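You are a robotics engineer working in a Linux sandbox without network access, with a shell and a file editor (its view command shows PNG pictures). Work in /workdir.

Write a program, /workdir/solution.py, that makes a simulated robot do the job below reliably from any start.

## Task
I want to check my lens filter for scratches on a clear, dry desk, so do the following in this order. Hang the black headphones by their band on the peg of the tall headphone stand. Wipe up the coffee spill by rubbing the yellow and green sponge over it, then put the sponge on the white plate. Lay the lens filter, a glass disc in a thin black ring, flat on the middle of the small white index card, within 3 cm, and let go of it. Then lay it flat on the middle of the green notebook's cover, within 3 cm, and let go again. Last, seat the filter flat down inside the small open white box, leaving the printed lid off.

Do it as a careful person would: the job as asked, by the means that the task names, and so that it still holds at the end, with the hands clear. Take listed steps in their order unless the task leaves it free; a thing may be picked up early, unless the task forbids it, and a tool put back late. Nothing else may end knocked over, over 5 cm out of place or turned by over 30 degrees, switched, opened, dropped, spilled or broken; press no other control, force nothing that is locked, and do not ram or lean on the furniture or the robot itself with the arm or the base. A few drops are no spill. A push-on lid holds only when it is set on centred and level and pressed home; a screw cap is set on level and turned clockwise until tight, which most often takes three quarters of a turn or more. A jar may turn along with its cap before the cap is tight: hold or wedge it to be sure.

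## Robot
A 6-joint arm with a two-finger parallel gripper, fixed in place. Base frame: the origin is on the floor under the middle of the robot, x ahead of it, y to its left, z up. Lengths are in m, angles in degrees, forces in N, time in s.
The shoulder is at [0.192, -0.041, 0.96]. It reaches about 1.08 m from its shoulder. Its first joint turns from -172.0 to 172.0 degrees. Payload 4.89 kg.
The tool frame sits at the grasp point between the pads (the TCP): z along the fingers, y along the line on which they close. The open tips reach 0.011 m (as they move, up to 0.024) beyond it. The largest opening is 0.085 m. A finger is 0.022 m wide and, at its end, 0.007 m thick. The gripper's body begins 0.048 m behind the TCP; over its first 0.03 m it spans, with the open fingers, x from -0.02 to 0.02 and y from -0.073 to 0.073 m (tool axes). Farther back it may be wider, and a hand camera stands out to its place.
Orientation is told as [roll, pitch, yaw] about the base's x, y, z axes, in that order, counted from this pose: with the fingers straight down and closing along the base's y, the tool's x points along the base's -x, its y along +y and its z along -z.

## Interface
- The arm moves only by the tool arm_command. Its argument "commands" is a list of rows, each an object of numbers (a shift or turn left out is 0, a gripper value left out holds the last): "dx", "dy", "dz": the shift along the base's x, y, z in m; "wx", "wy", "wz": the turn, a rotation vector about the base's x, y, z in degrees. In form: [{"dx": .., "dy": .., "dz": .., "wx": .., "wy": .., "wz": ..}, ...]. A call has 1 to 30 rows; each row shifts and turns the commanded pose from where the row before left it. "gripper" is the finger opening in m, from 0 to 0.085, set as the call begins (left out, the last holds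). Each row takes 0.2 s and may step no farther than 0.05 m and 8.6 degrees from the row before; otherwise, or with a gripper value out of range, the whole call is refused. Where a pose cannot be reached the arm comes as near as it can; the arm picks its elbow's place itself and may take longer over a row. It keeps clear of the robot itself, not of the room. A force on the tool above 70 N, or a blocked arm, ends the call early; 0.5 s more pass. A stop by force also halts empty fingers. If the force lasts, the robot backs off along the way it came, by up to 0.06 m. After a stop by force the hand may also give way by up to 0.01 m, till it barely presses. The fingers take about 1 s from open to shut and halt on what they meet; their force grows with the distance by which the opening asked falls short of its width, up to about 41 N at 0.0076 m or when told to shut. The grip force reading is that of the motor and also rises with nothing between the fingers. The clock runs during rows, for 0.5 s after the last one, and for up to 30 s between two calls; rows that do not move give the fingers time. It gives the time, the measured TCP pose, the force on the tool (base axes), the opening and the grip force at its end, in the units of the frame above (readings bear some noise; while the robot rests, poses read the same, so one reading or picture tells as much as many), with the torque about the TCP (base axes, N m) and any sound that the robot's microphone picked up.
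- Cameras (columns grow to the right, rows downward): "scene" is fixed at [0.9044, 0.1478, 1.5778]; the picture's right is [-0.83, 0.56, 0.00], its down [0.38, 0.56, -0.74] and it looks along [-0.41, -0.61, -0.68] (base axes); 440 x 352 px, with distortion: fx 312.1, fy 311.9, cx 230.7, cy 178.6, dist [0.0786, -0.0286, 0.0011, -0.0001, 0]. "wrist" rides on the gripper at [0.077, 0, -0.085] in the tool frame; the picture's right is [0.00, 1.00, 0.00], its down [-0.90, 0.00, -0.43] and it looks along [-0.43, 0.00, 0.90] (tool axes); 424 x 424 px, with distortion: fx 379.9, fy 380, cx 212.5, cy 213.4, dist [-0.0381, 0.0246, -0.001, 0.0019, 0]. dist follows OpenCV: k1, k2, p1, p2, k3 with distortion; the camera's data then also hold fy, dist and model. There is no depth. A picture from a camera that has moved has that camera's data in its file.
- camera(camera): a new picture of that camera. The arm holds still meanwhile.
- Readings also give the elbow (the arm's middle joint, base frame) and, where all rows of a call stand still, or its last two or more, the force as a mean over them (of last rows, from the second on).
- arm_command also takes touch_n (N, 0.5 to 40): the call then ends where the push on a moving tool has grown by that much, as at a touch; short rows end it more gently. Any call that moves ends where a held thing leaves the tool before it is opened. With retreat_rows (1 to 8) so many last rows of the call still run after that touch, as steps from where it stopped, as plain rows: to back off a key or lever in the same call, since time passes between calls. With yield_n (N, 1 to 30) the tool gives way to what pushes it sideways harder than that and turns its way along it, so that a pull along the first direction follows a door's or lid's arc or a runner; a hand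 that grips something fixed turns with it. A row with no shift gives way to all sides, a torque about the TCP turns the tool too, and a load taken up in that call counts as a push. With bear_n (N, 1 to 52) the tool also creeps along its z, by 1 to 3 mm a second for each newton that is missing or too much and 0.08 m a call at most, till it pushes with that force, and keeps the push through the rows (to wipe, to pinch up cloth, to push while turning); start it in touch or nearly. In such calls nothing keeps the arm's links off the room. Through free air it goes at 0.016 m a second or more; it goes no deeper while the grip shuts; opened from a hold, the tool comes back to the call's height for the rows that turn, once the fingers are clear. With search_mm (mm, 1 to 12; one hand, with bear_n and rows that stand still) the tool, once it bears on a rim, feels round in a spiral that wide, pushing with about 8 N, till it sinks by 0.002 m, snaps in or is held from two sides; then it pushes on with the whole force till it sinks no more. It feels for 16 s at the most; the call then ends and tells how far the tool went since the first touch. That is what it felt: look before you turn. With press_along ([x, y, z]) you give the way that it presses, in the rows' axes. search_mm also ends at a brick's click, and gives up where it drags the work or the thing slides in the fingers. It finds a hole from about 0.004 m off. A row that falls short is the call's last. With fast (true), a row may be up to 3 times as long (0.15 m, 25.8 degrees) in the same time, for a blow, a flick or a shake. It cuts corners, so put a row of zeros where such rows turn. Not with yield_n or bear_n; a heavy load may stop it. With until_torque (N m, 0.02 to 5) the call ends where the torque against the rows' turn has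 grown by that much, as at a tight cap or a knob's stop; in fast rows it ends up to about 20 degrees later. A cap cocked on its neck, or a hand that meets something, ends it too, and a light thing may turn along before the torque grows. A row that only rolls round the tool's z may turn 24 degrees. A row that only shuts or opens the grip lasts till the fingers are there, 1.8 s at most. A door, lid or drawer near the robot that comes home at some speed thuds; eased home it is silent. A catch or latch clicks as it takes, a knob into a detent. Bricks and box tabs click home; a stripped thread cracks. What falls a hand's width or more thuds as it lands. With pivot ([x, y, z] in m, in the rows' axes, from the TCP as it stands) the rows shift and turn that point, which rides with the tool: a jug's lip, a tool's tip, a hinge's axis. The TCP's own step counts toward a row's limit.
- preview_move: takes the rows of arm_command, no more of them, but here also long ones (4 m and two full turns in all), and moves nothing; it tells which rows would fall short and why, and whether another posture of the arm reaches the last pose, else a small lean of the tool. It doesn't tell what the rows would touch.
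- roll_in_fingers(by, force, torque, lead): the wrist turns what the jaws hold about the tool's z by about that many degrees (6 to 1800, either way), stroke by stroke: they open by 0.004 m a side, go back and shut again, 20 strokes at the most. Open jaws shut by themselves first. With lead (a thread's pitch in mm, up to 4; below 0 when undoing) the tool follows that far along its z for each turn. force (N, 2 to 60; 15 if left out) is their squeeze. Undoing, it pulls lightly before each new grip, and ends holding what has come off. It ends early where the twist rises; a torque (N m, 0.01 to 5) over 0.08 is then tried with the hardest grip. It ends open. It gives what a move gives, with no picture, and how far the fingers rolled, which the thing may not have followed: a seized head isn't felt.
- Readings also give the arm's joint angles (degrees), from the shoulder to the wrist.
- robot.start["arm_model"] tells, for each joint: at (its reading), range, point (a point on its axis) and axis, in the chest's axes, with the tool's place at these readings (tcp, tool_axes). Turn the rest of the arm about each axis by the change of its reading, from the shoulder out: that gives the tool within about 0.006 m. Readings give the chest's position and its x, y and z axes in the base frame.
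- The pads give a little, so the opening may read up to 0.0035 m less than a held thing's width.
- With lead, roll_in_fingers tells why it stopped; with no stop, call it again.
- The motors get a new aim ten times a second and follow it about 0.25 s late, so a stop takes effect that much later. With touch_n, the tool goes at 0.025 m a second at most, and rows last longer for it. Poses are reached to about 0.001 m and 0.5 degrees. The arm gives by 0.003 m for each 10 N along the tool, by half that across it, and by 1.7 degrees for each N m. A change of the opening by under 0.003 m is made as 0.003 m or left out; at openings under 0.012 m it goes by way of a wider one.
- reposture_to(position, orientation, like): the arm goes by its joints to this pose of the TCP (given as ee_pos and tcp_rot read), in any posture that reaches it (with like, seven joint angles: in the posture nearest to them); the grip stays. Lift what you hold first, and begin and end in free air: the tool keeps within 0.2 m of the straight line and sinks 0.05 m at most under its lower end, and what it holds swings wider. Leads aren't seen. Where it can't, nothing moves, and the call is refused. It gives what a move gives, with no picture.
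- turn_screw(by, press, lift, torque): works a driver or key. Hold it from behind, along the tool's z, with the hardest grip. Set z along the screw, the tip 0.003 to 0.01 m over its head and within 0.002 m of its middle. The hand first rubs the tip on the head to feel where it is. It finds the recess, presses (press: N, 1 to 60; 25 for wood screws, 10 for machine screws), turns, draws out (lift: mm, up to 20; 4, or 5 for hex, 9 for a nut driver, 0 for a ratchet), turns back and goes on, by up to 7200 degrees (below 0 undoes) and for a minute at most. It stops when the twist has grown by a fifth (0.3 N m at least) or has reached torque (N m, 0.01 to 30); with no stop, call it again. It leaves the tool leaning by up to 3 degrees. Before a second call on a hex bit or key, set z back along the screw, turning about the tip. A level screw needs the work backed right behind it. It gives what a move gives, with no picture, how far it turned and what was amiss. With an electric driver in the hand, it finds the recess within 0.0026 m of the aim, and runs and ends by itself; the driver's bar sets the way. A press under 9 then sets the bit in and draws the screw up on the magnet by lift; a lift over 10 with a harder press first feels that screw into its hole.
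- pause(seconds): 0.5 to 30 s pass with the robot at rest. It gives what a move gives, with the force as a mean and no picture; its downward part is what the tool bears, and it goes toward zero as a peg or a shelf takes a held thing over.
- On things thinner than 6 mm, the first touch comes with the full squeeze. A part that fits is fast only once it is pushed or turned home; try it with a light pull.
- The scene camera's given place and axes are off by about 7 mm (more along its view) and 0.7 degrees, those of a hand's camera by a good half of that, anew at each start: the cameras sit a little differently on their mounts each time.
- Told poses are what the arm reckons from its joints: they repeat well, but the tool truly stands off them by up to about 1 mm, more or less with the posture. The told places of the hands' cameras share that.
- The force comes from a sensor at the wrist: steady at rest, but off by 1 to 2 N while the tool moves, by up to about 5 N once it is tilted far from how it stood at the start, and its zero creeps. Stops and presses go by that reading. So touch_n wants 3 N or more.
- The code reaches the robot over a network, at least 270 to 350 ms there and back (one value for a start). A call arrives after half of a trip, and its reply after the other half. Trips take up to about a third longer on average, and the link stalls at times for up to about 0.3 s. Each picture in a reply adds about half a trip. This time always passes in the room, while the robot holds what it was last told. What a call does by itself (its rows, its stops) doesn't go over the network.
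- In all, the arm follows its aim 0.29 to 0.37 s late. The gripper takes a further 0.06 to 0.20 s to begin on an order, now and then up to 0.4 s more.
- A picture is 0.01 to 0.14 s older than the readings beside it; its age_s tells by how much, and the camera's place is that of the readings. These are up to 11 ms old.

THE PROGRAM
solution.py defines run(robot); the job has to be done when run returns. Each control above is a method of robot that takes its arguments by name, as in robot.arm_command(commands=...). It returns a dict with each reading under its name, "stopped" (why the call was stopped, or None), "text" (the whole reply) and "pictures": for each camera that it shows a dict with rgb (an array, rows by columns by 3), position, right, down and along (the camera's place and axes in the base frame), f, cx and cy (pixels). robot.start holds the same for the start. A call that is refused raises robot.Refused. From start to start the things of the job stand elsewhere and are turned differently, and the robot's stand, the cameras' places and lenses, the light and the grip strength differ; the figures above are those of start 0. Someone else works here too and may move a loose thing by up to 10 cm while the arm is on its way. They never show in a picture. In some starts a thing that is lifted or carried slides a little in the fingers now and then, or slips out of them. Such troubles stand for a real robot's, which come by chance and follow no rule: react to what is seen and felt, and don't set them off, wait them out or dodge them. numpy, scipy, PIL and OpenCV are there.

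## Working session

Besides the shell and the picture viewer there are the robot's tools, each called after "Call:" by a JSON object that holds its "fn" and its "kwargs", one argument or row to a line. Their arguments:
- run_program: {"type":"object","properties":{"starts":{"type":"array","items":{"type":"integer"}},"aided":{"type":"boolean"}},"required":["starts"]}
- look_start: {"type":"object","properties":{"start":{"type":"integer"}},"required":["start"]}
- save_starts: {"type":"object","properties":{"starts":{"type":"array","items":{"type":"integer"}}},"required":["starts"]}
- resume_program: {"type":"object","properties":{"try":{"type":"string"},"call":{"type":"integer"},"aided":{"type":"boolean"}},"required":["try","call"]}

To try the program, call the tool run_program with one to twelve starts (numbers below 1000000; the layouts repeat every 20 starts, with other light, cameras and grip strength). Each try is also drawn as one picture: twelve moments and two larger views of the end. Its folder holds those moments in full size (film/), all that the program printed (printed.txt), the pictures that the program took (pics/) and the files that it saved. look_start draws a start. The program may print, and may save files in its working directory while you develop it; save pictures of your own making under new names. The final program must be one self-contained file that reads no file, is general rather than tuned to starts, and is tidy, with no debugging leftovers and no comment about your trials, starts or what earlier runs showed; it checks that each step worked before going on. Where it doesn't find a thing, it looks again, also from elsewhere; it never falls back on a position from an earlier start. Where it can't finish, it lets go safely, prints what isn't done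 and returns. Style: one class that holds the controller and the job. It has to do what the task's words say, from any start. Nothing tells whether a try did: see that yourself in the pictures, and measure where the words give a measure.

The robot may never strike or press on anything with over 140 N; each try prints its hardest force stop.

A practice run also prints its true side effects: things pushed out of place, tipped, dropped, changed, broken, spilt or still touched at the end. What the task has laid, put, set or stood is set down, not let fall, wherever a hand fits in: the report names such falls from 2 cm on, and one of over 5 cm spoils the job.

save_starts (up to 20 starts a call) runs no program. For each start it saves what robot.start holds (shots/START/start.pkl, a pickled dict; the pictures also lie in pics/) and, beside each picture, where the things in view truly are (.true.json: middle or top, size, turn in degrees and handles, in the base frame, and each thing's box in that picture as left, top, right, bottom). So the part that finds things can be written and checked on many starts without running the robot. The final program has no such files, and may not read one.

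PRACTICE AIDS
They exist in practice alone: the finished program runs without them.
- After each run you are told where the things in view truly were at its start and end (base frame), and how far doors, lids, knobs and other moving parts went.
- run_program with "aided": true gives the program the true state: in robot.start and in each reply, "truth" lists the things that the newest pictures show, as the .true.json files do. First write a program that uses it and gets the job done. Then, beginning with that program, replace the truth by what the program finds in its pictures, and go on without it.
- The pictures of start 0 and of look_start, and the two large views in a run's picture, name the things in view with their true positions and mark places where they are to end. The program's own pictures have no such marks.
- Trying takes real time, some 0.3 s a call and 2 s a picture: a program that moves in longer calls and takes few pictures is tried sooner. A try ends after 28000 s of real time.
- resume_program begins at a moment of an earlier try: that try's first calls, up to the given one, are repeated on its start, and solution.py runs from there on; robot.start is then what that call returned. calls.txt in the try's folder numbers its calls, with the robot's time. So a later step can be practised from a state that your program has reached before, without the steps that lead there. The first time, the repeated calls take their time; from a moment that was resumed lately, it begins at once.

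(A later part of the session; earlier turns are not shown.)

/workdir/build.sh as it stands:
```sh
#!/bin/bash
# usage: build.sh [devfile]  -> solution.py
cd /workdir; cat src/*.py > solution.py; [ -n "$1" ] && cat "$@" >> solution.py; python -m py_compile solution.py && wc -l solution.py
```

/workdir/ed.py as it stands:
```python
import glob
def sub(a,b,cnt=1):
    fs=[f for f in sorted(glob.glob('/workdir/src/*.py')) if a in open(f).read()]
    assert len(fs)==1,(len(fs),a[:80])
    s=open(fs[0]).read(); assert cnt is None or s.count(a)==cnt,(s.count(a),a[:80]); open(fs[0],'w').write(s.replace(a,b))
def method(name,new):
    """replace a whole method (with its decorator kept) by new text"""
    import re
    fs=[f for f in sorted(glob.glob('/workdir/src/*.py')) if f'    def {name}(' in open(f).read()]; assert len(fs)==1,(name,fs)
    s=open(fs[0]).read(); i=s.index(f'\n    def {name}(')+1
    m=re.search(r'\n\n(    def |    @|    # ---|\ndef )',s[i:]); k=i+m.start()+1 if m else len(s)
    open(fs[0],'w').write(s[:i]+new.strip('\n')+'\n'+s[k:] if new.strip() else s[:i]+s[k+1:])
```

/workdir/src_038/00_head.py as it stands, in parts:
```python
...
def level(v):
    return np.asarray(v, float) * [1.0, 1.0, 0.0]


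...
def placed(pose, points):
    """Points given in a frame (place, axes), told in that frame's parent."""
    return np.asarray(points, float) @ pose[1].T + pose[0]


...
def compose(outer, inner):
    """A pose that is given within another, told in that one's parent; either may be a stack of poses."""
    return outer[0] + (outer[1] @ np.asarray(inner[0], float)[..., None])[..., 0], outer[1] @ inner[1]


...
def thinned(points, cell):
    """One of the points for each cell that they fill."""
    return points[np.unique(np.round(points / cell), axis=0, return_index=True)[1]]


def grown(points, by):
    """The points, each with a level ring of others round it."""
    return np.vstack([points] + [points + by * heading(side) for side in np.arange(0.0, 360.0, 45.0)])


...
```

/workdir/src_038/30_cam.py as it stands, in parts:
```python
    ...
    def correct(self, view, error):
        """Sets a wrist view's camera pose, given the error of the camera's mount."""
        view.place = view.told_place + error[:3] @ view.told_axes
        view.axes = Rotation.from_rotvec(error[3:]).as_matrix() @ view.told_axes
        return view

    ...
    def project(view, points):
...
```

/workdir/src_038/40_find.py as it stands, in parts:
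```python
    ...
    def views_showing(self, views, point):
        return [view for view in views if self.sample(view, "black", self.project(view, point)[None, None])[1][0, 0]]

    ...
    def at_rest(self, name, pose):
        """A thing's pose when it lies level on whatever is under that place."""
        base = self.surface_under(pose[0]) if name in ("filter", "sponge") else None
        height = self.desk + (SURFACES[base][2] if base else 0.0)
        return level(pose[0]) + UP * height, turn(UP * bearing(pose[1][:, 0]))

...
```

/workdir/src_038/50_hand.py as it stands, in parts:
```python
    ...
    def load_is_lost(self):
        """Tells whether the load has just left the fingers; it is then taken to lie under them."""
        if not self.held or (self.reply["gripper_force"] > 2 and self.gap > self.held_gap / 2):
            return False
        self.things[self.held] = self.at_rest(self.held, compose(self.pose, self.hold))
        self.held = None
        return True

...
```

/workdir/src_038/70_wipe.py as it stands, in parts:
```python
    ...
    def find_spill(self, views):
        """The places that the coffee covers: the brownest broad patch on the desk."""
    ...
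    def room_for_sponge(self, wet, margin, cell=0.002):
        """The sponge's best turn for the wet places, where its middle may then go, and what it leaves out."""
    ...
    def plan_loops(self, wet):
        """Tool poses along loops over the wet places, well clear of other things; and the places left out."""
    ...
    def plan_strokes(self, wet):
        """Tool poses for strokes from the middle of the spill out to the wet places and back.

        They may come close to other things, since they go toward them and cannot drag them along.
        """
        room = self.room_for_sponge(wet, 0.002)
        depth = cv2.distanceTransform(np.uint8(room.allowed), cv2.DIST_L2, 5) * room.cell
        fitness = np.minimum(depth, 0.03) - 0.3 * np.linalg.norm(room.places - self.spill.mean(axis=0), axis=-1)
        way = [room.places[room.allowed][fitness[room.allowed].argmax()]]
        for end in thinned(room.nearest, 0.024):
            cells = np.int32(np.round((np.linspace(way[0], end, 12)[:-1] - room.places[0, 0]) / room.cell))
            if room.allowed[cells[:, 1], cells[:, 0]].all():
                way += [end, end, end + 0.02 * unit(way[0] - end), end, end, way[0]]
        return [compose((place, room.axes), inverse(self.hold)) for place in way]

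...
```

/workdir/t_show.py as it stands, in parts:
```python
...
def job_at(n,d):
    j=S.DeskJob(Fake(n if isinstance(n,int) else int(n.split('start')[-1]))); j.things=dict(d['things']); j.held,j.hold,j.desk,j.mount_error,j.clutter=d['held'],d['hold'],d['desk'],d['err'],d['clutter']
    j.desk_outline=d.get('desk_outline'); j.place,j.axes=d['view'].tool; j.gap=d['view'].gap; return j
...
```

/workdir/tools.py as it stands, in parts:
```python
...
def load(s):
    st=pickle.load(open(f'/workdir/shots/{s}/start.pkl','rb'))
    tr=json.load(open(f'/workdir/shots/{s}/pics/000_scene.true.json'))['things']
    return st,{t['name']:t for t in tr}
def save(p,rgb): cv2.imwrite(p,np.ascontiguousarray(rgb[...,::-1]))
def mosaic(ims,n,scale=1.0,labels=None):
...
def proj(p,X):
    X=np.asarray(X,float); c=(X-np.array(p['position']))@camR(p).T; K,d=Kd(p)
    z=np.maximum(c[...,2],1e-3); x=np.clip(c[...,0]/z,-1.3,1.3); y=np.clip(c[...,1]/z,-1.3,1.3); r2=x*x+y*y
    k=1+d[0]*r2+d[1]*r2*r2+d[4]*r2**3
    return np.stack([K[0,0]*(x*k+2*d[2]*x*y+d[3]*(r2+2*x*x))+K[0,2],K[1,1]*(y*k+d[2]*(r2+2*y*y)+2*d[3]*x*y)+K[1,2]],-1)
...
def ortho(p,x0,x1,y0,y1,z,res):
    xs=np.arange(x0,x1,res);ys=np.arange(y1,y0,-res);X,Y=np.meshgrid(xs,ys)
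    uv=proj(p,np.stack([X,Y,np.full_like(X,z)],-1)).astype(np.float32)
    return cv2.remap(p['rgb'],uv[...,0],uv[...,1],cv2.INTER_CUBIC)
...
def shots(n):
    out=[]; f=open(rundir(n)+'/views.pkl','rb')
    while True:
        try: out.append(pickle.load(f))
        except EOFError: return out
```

View /workdir/tmp/a.png

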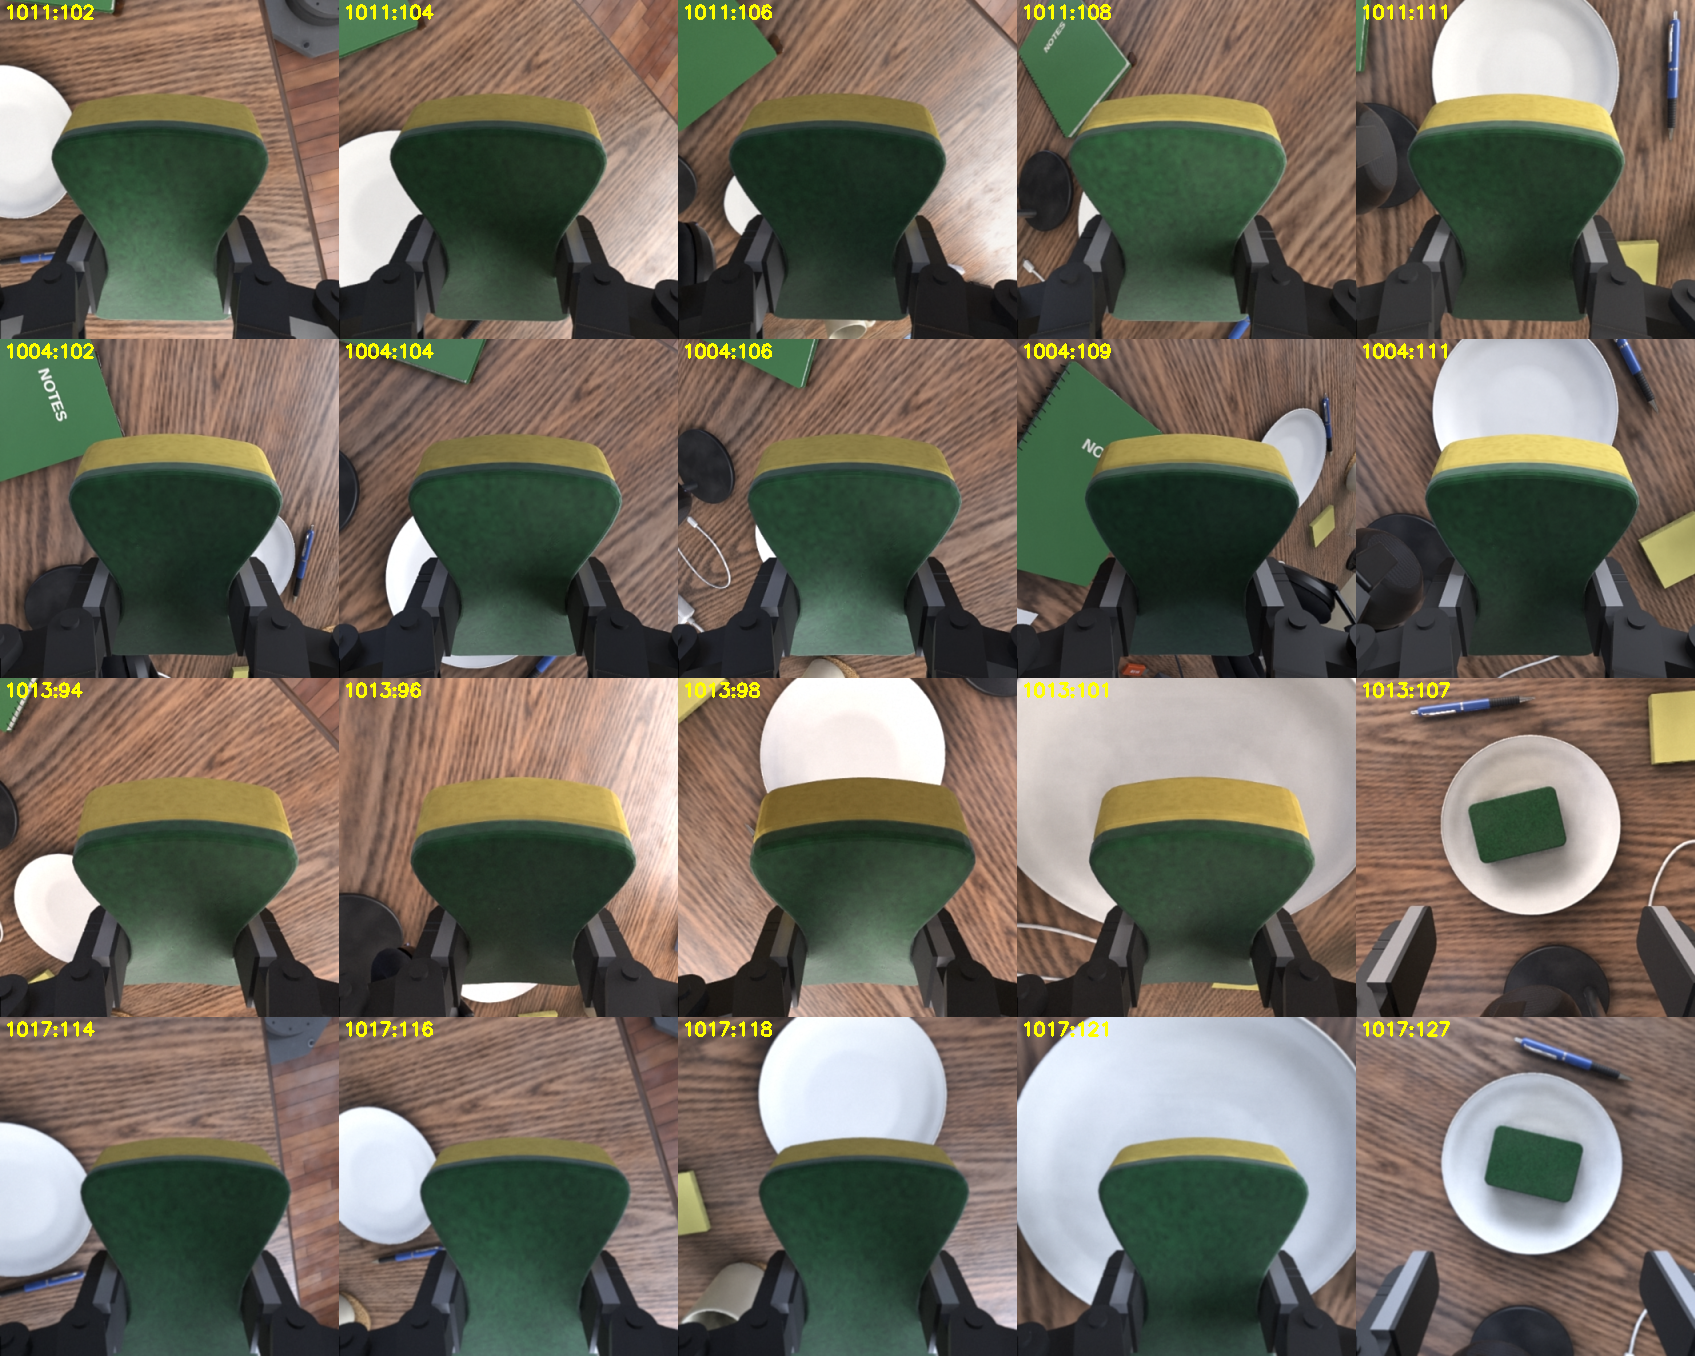

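```bash
cd /workdir && cat > t_res.py <<'EOF'
import glob,json,sys
from tools import *; import solution as S
from PIL import Image
def pics(dr):
    for f in sorted(glob.glob(dr+'/pics/*_wrist.json')):
        p=json.load(open(f)); p['rgb']=np.array(Image.open(f[:-5]+'.png').convert('RGB')); p['n']=int(f.split('/')[-1][:3]); yield p
ims=[];L=[]
c=np.array([float(x) for x in sys.argv[1].split(',')]+[.76])
for dr in sys.argv[2:]:
    P=list(pics('runs/'+dr)); 
    def ok(p):
        x=proj(p,c); return 25<x[0]<400 and 25<x[1]<300 and p['position'][2]>.95
    def sc(p): return -unit(np.array(p['position'])-c)[2]+np.linalg.norm(np.array(p['position'])-c)
    unit=S.unit
    for Q in (P[1:12],[p for p in P if p['n']>135]):
        Q=sorted(filter(ok,Q),key=sc)
        for p in Q[:1 if Q and Q[0]['n']<60 else 2]:
            ims.append(ortho(p,c[0]-.07,c[0]+.07-1e-6,c[1]-.07+1e-6,c[1]+.07,.76,.0005)); L.append(f"{dr[-4:]}:{p['n']}")
save('tmp/a.png',mosaic(ims,6,1.0,L))
EOF
python t_res.py 0.52,-0.28 040_start1011 038_start491 038_start511 038_start531 037_start431 037_start451; grep -n "wip\|rub\|coffee" runs/038_start491/log.txt | cut -c1-200
```

```text
60:131.5 travel<look_at<find<wipe_spill 14  p [ 0.6947 -0.3399  1.0542] F [-1.3, -0.7, -1.0] gap 0.0441 0.0 q [-43  22  82 118  75 134]  
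61:134.1 grip<look_at<find<wipe_spill<work 4 {'gripper': 0.085} p [ 0.6948 -0.3401  1.0541] F [-1.4, -1.0, -0.9] gap 0.0853 0.0 q [-43  21  82 118  75 134]  
62:PIC 18 look_at<find<wipe_spill<work<run
64:137.2 travel<look_at<find<wipe_spill 8  p [ 0.4143 -0.386   1.0543] F [-0.8, -0.4, -1.3] gap 0.0853 0.1 q [-70  -4 113 120  73 126]  
65:PIC 19 look_at<find<wipe_spill<work<run
67:147.0 travel<line_up<take_sponge<wipe_spill<work 36 {'gripper': 0.085} p [ 0.648  -0.0293  0.903 ] F [-0.1, -0.1, 0.5] gap 0.0853 0.1 q [-20  18 105 124  79 -86]  
68:PIC 20 line_up<take_sponge<wipe_spill<work<run<<module>
70:149.4 grip<take<take_sponge<wipe_spill<work<run 4 {'gripper': 0.08} p [ 0.6481 -0.0295  0.903 ] F [-0.1, -0.1, 0.6] gap 0.0803 0.0 q [-20  18 105 124  79 -86]  
71:150.8 take<take_sponge<wipe_spill<work<run 2  p [ 0.651  -0.0198  0.856 ] F [-0.7, -0.4, 0.8] gap 0.0803 0.0 q [-19  23 108 132  80 -86]  
72:154.5 take<take_sponge<wipe_spill<work<run 8 {'touch_n': 7} p [ 0.6559 -0.0083  0.7863] F [0.0, 0.0, 0.7] gap 0.0803 0.0 q [-18  30 109 141  79 -84]  
73:PIC 21 close_on<take<take_sponge<wipe_spill<work<run
75:157.6 grip<close_on<take<take_sponge<wipe_spill<work 4 {'gripper': 0.04} p [ 0.6562 -0.009   0.7888] F [-0.2, -0.6, 5.7] gap 0.0423 9.1 q [-18  30 109 141  79 -84]  
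76:159.5 take<take_sponge<wipe_spill<work 5  p [ 0.6558 -0.0086  0.826 ] F [-0.4, -0.1, 0.1] gap 0.042 7.2 q [-18  26 108 135  79 -84]  
77:  plan_wiping 1152 missed 15
78:164.0 travel<rub<wipe_spill<work<run 13  p [ 0.569  -0.1724  0.8282] F [-0.7, -0.5, -0.2] gap 0.042 7.2 q [-36  19 121 146  81 -54]  
79:167.3 lower<rub<wipe_spill<work 16 {'touch_n': 3.0} p [ 0.5695 -0.1724  0.7914] F [-0.6, -0.2, 1.1] gap 0.0423 7.3 q [-36  24 122 152  82 -54] STOP stopped in row 12: the force on the tool changed 
80:168.8 press_through<rub<wipe_spill<work<run<<module> 3 {'bear_n': 6.0, 'press_along': [0.0, 0.0, -1.0]} p [ 0.5695 -0.1727  0.7902] F [-0.6, 0.2, 3.0] gap 0.0423 8.5 q [-36  24 122 152  82 -54]  
81:221.2 press_through<rub<wipe_spill<work<run 223 {'bear_n': 6.0, 'press_along': [0.0, 0.0, -1.0]} p [ 0.5664 -0.1725  0.7858] F [-4.8, -0.8, 5.9] gap 0.0423 8.7 q [-37  24 123 153  81 -54]  
82:223.1 rub<wipe_spill<work<run 5  p [ 0.5679 -0.172   0.8239] F [-0.3, -0.2, -0.5] gap 0.042 6.9 q [-37  19 122 147  81 -54]  
83:  plan_wiping strokes 15 13
84:225.5 travel<rub<wipe_spill<work<run 3  p [ 0.544  -0.2088  0.829 ] F [-0.6, -0.3, -1.0] gap 0.042 7.1 q [-41  18 124 149  82 -47]  
85:228.7 lower<rub<wipe_spill<work 16 {'touch_n': 3.0} p [ 0.5441 -0.2088  0.7924] F [-0.4, -0.2, 0.3] gap 0.042 7.4 q [-41  22 125 155  82 -47] STOP stopped in row 12: the force on the tool changed b
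86:230.3 press_through<rub<wipe_spill<work<run<<module> 3 {'bear_n': 6.0, 'press_along': [0.0, 0.0, -1.0]} p [ 0.544  -0.2088  0.7904] F [-0.7, -0.1, 2.4] gap 0.0423 8.5 q [-41  23 125 155  82 -47]  
87:238.8 press_through<rub<wipe_spill<work<run 33 {'bear_n': 6.0, 'press_along': [0.0, 0.0, -1.0]} p [ 0.5434 -0.2108  0.786 ] F [-1.9, -4.4, 6.1] gap 0.0423 9.3 q [-41  23 125 156  82 -47]  
88:240.8 rub<wipe_spill<work<run 5  p [ 0.5439 -0.2084  0.8236] F [-0.4, -0.2, -0.7] gap 0.042 7.7 q [-41  18 123 149  82 -47]  
89:244.0 travel<look_at<coffee_left<_cl2 11  p [ 0.5434 -0.1977  1.0764] F [-0.8, -0.1, -0.8] gap 0.042 7.5 q [-38  -1 102 107  86 -47]  
90:PIC 22 look_at<coffee_left<_cl2<wipe_spill<work
91:247.2 travel<look_at<coffee_left<_cl2 8  p [ 0.6806 -0.1623  1.0506] F [0.3, -0.2, 0.0] gap 0.042 6.9 q [-23  28  65  79  99 -56]  
92:PIC 23 look_at<coffee_left<_cl2<wipe_spill<work
93:250.1 travel<look_at<coffee_left<_cl2 7  p [ 0.6899 -0.3082  1.0179] F [1.1, 1.1, 1.9] gap 0.042 7.7 q [-39  56  23  44  83 -83]  
94:PIC 24 look_at<coffee_left<_cl2<wipe_spill<work
95:253.3 travel<look_at<coffee_left<_cl2 8  p [ 0.5122 -0.3272  1.0448] F [1.1, 0.5, 0.3] gap 0.042 6.8 q [-60  14  88  83  65 -94]  
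96:PIC 25 look_at<coffee_left<_cl2<wipe_spill<work
97:  coffee_left 0 of 3876
```

View /workdir/tmp/a.png

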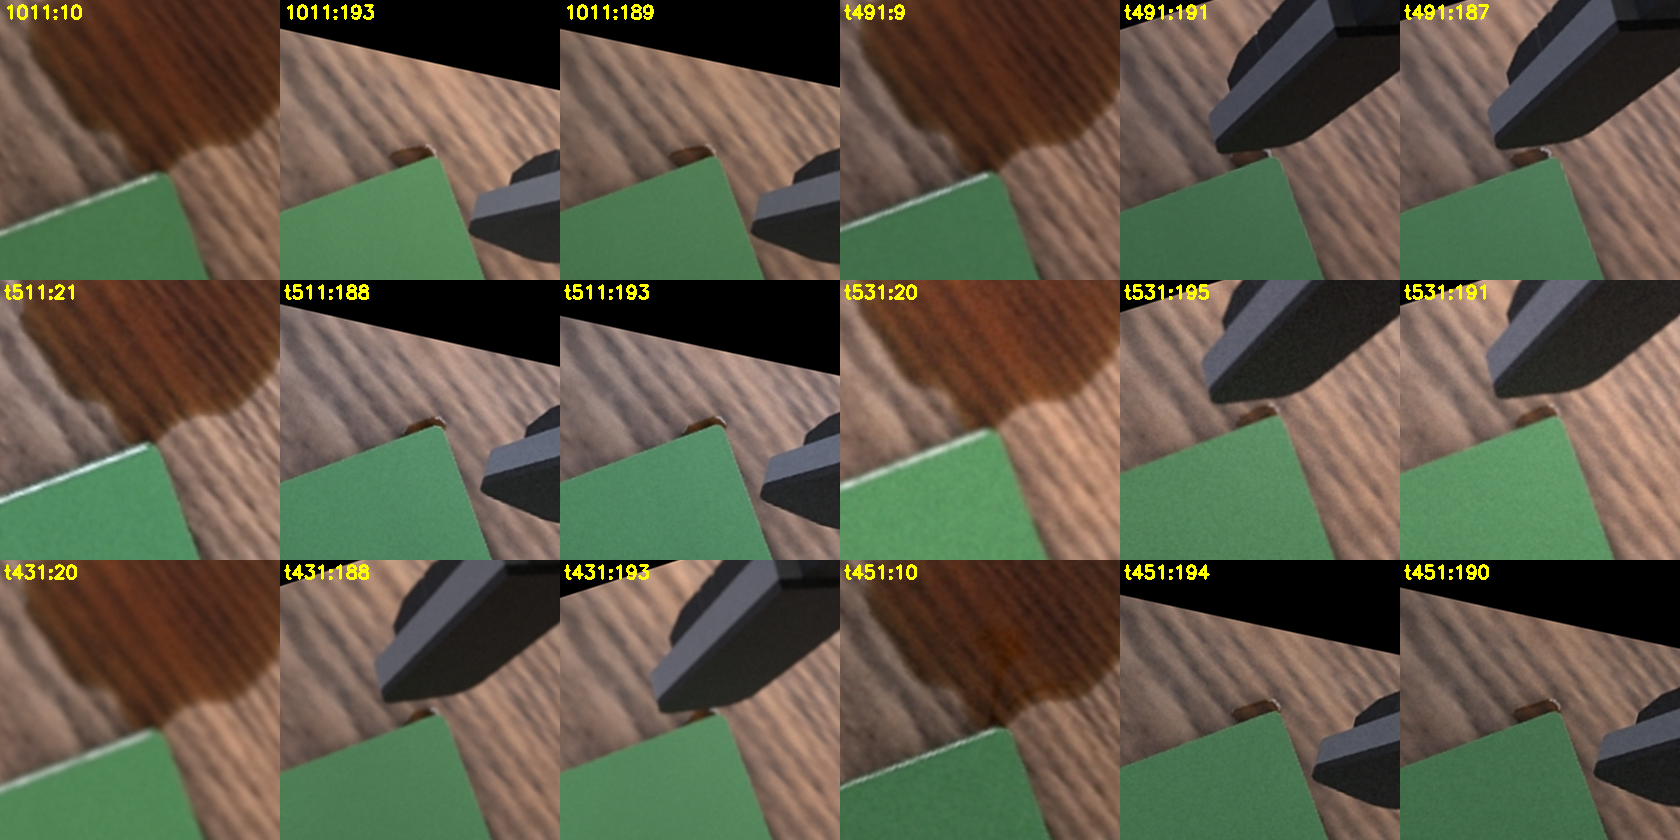

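```bash
cd /workdir && cat > t_res2.py <<'EOF'
import sys
from tools import *; import solution as S
from t_show import job_at
ims=[];L=[]
for dr in sys.argv[1:]:
    dr='/workdir/runs/'+dr; D=shots(dr)
    d=[d for d in D if 'coffee_left' in d['who']]; j=job_at(dr,d[0])
    j0=job_at(dr,[x for x in D if 'line_up' in x['who']][0]); V=[j0.correct(x['view'],j0.mount_error) for x in D[:13]]
    for v in V: v.maps={}
    j.spill=j0.find_spill(V); wet=S.thinned(S.grown(j.spill,.006),.004)
    poses,missed=j.plan_loops(wet); print(dr[-3:],len(missed))
    st=j.plan_strokes(missed) if len(missed)>3 else []
    nb=j.things['notebook']; c=missed.mean(0) if len(missed) else j.spill.mean(0); r=.09; res=.0005
    def px(P): return np.int32(np.c_[(P[:,0]-c[0]+r)/res,(c[1]+r-P[:,1])/res])
    later=[x['view'] for x in D if 'coffee_left' in x['who'] or 'move_filter' in x['who'] or 'lead_height' in x['who']]
    later=[v for v in j.views_showing(later,c) if v.place[2]>.95]
    later.sort(key=lambda v:-S.unit(v.place-c)@S.unit(S.UP+.3*S.unit(S.level(c-nb[0]))))
    for v in [max(j.views_showing(V,c),key=lambda v:S.unit(v.place-c)[2])]+later[:2]:
        xs=np.arange(-r,r,res); X,Y=np.meshgrid(c[0]+xs,c[1]-xs); uv=np.float32(j.project(v,np.stack([X,Y,0*X+j.desk],-1)))
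        im=cv2.remap(v.rgb,uv,None,cv2.INTER_CUBIC)
        cv2.polylines(im,[px(S.placed(nb,np.array([[-.105,-.074,0],[.105,-.074,0],[.105,.074,0],[-.105,.074,0]])))],True,(255,255,0),1)
        for p in st:
            s=S.compose(p,j.hold); cv2.polylines(im,[px(S.placed(s,np.array([[-1,-1,0],[1,-1,0],[1,1,0],[-1,1,0]])*[.0445,.0305,0]))],True,(0,255,255),1)
        for q in px(missed): cv2.circle(im,tuple(map(int,q)),1,(255,0,255),-1)
        ims.append(im);L.append(dr[-3:]+':'+str(v.index))
save('tmp/a.png',mosaic(ims,3,1.2,L))
EOF
ls -d runs/03[5-8]_start*4 runs/03[5-8]_start*0 | tr '\n' ' '; python t_res2.py 038_start491 038_start511 $(ls -d runs/03[56]_start404 | tail -1 | sed 's#runs/##')
```

```text
runs/035_start400 runs/035_start404 runs/035_start410 runs/036_start414 491 14
511 15
404 42
```

View /workdir/tmp/a.png

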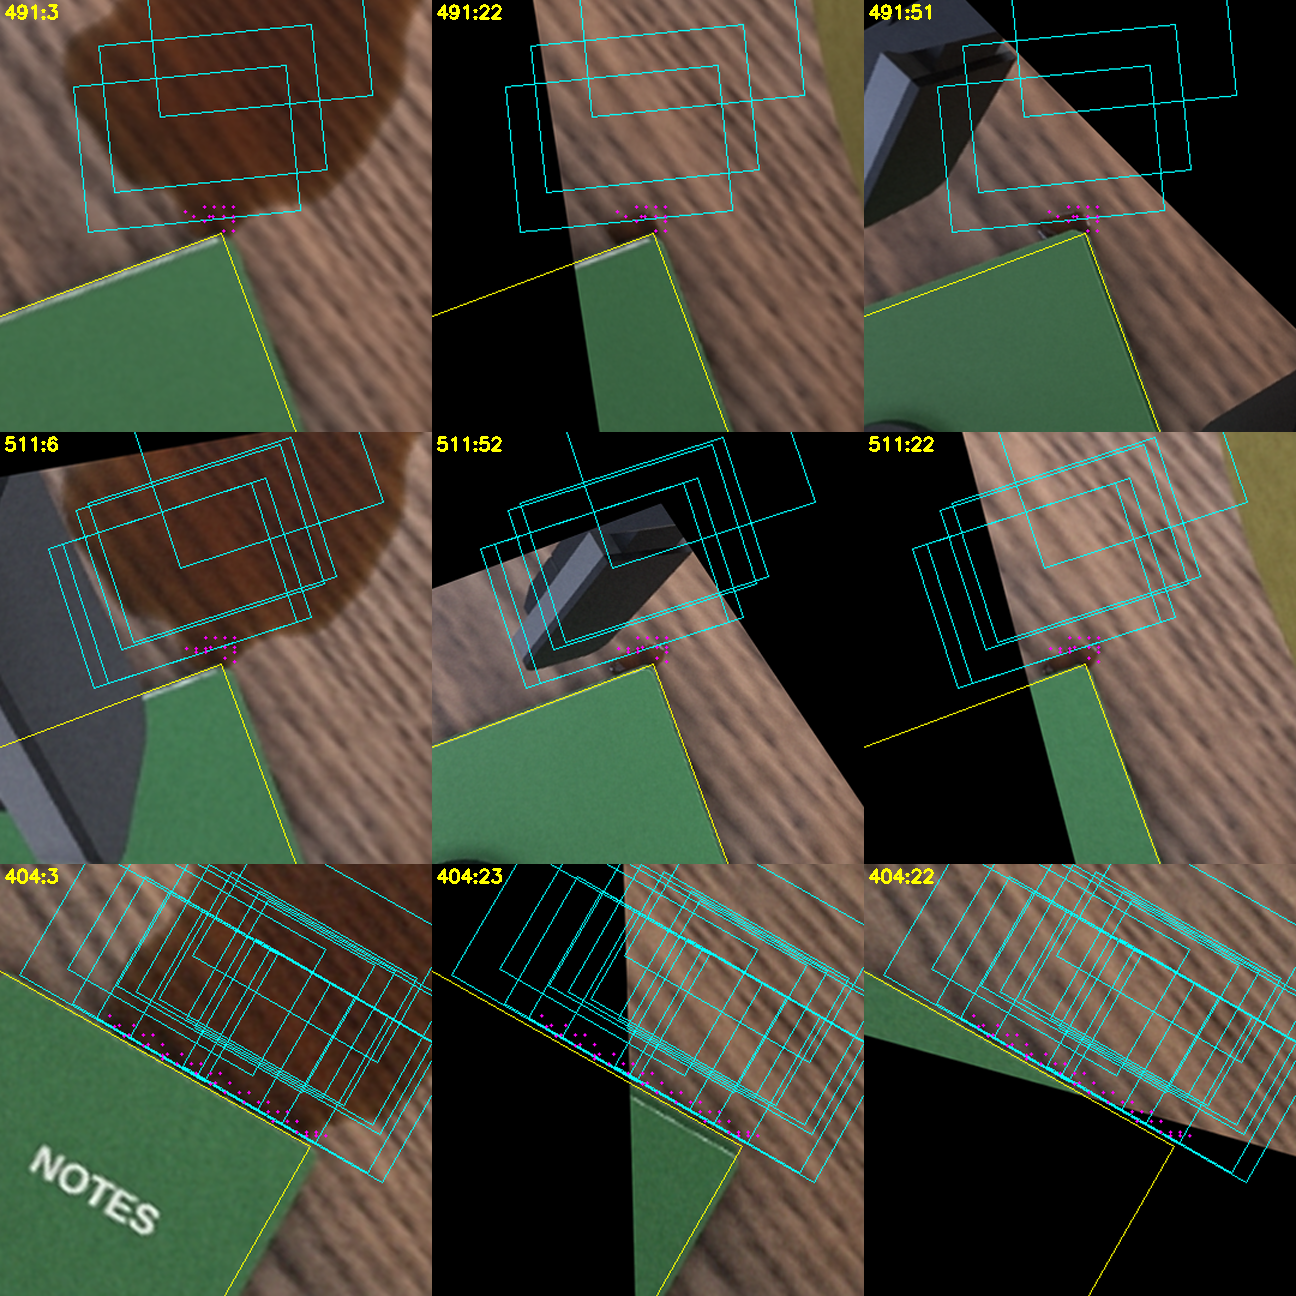

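```bash
cd /workdir && python - <<'EOF'
from ed import *
sub('''        They may come close to other things, since they go toward them and cannot drag them along.
        """
        room = self.room_for_sponge(wet, 0.002)''','''        They may just touch other things, since they go toward them and cannot drag them along.
        """
        room = self.room_for_sponge(wet, -0.003)''')
sub('''        self.things[self.held] = self.at_rest(self.held, compose(self.pose, self.hold))
        self.held = None
        return True''','''        print(f"The hand lost the {self.held}.")
        self.things[self.held] = self.at_rest(self.held, compose(self.pose, self.hold))
        self.held = None
        return True''')
EOF
./build.sh && python t_res2.py 038_start491 038_start511 035_start404; ./build.sh dev.py
```

```text
1773 solution.py
491 14
511 15
404 42
1829 solution.py
```

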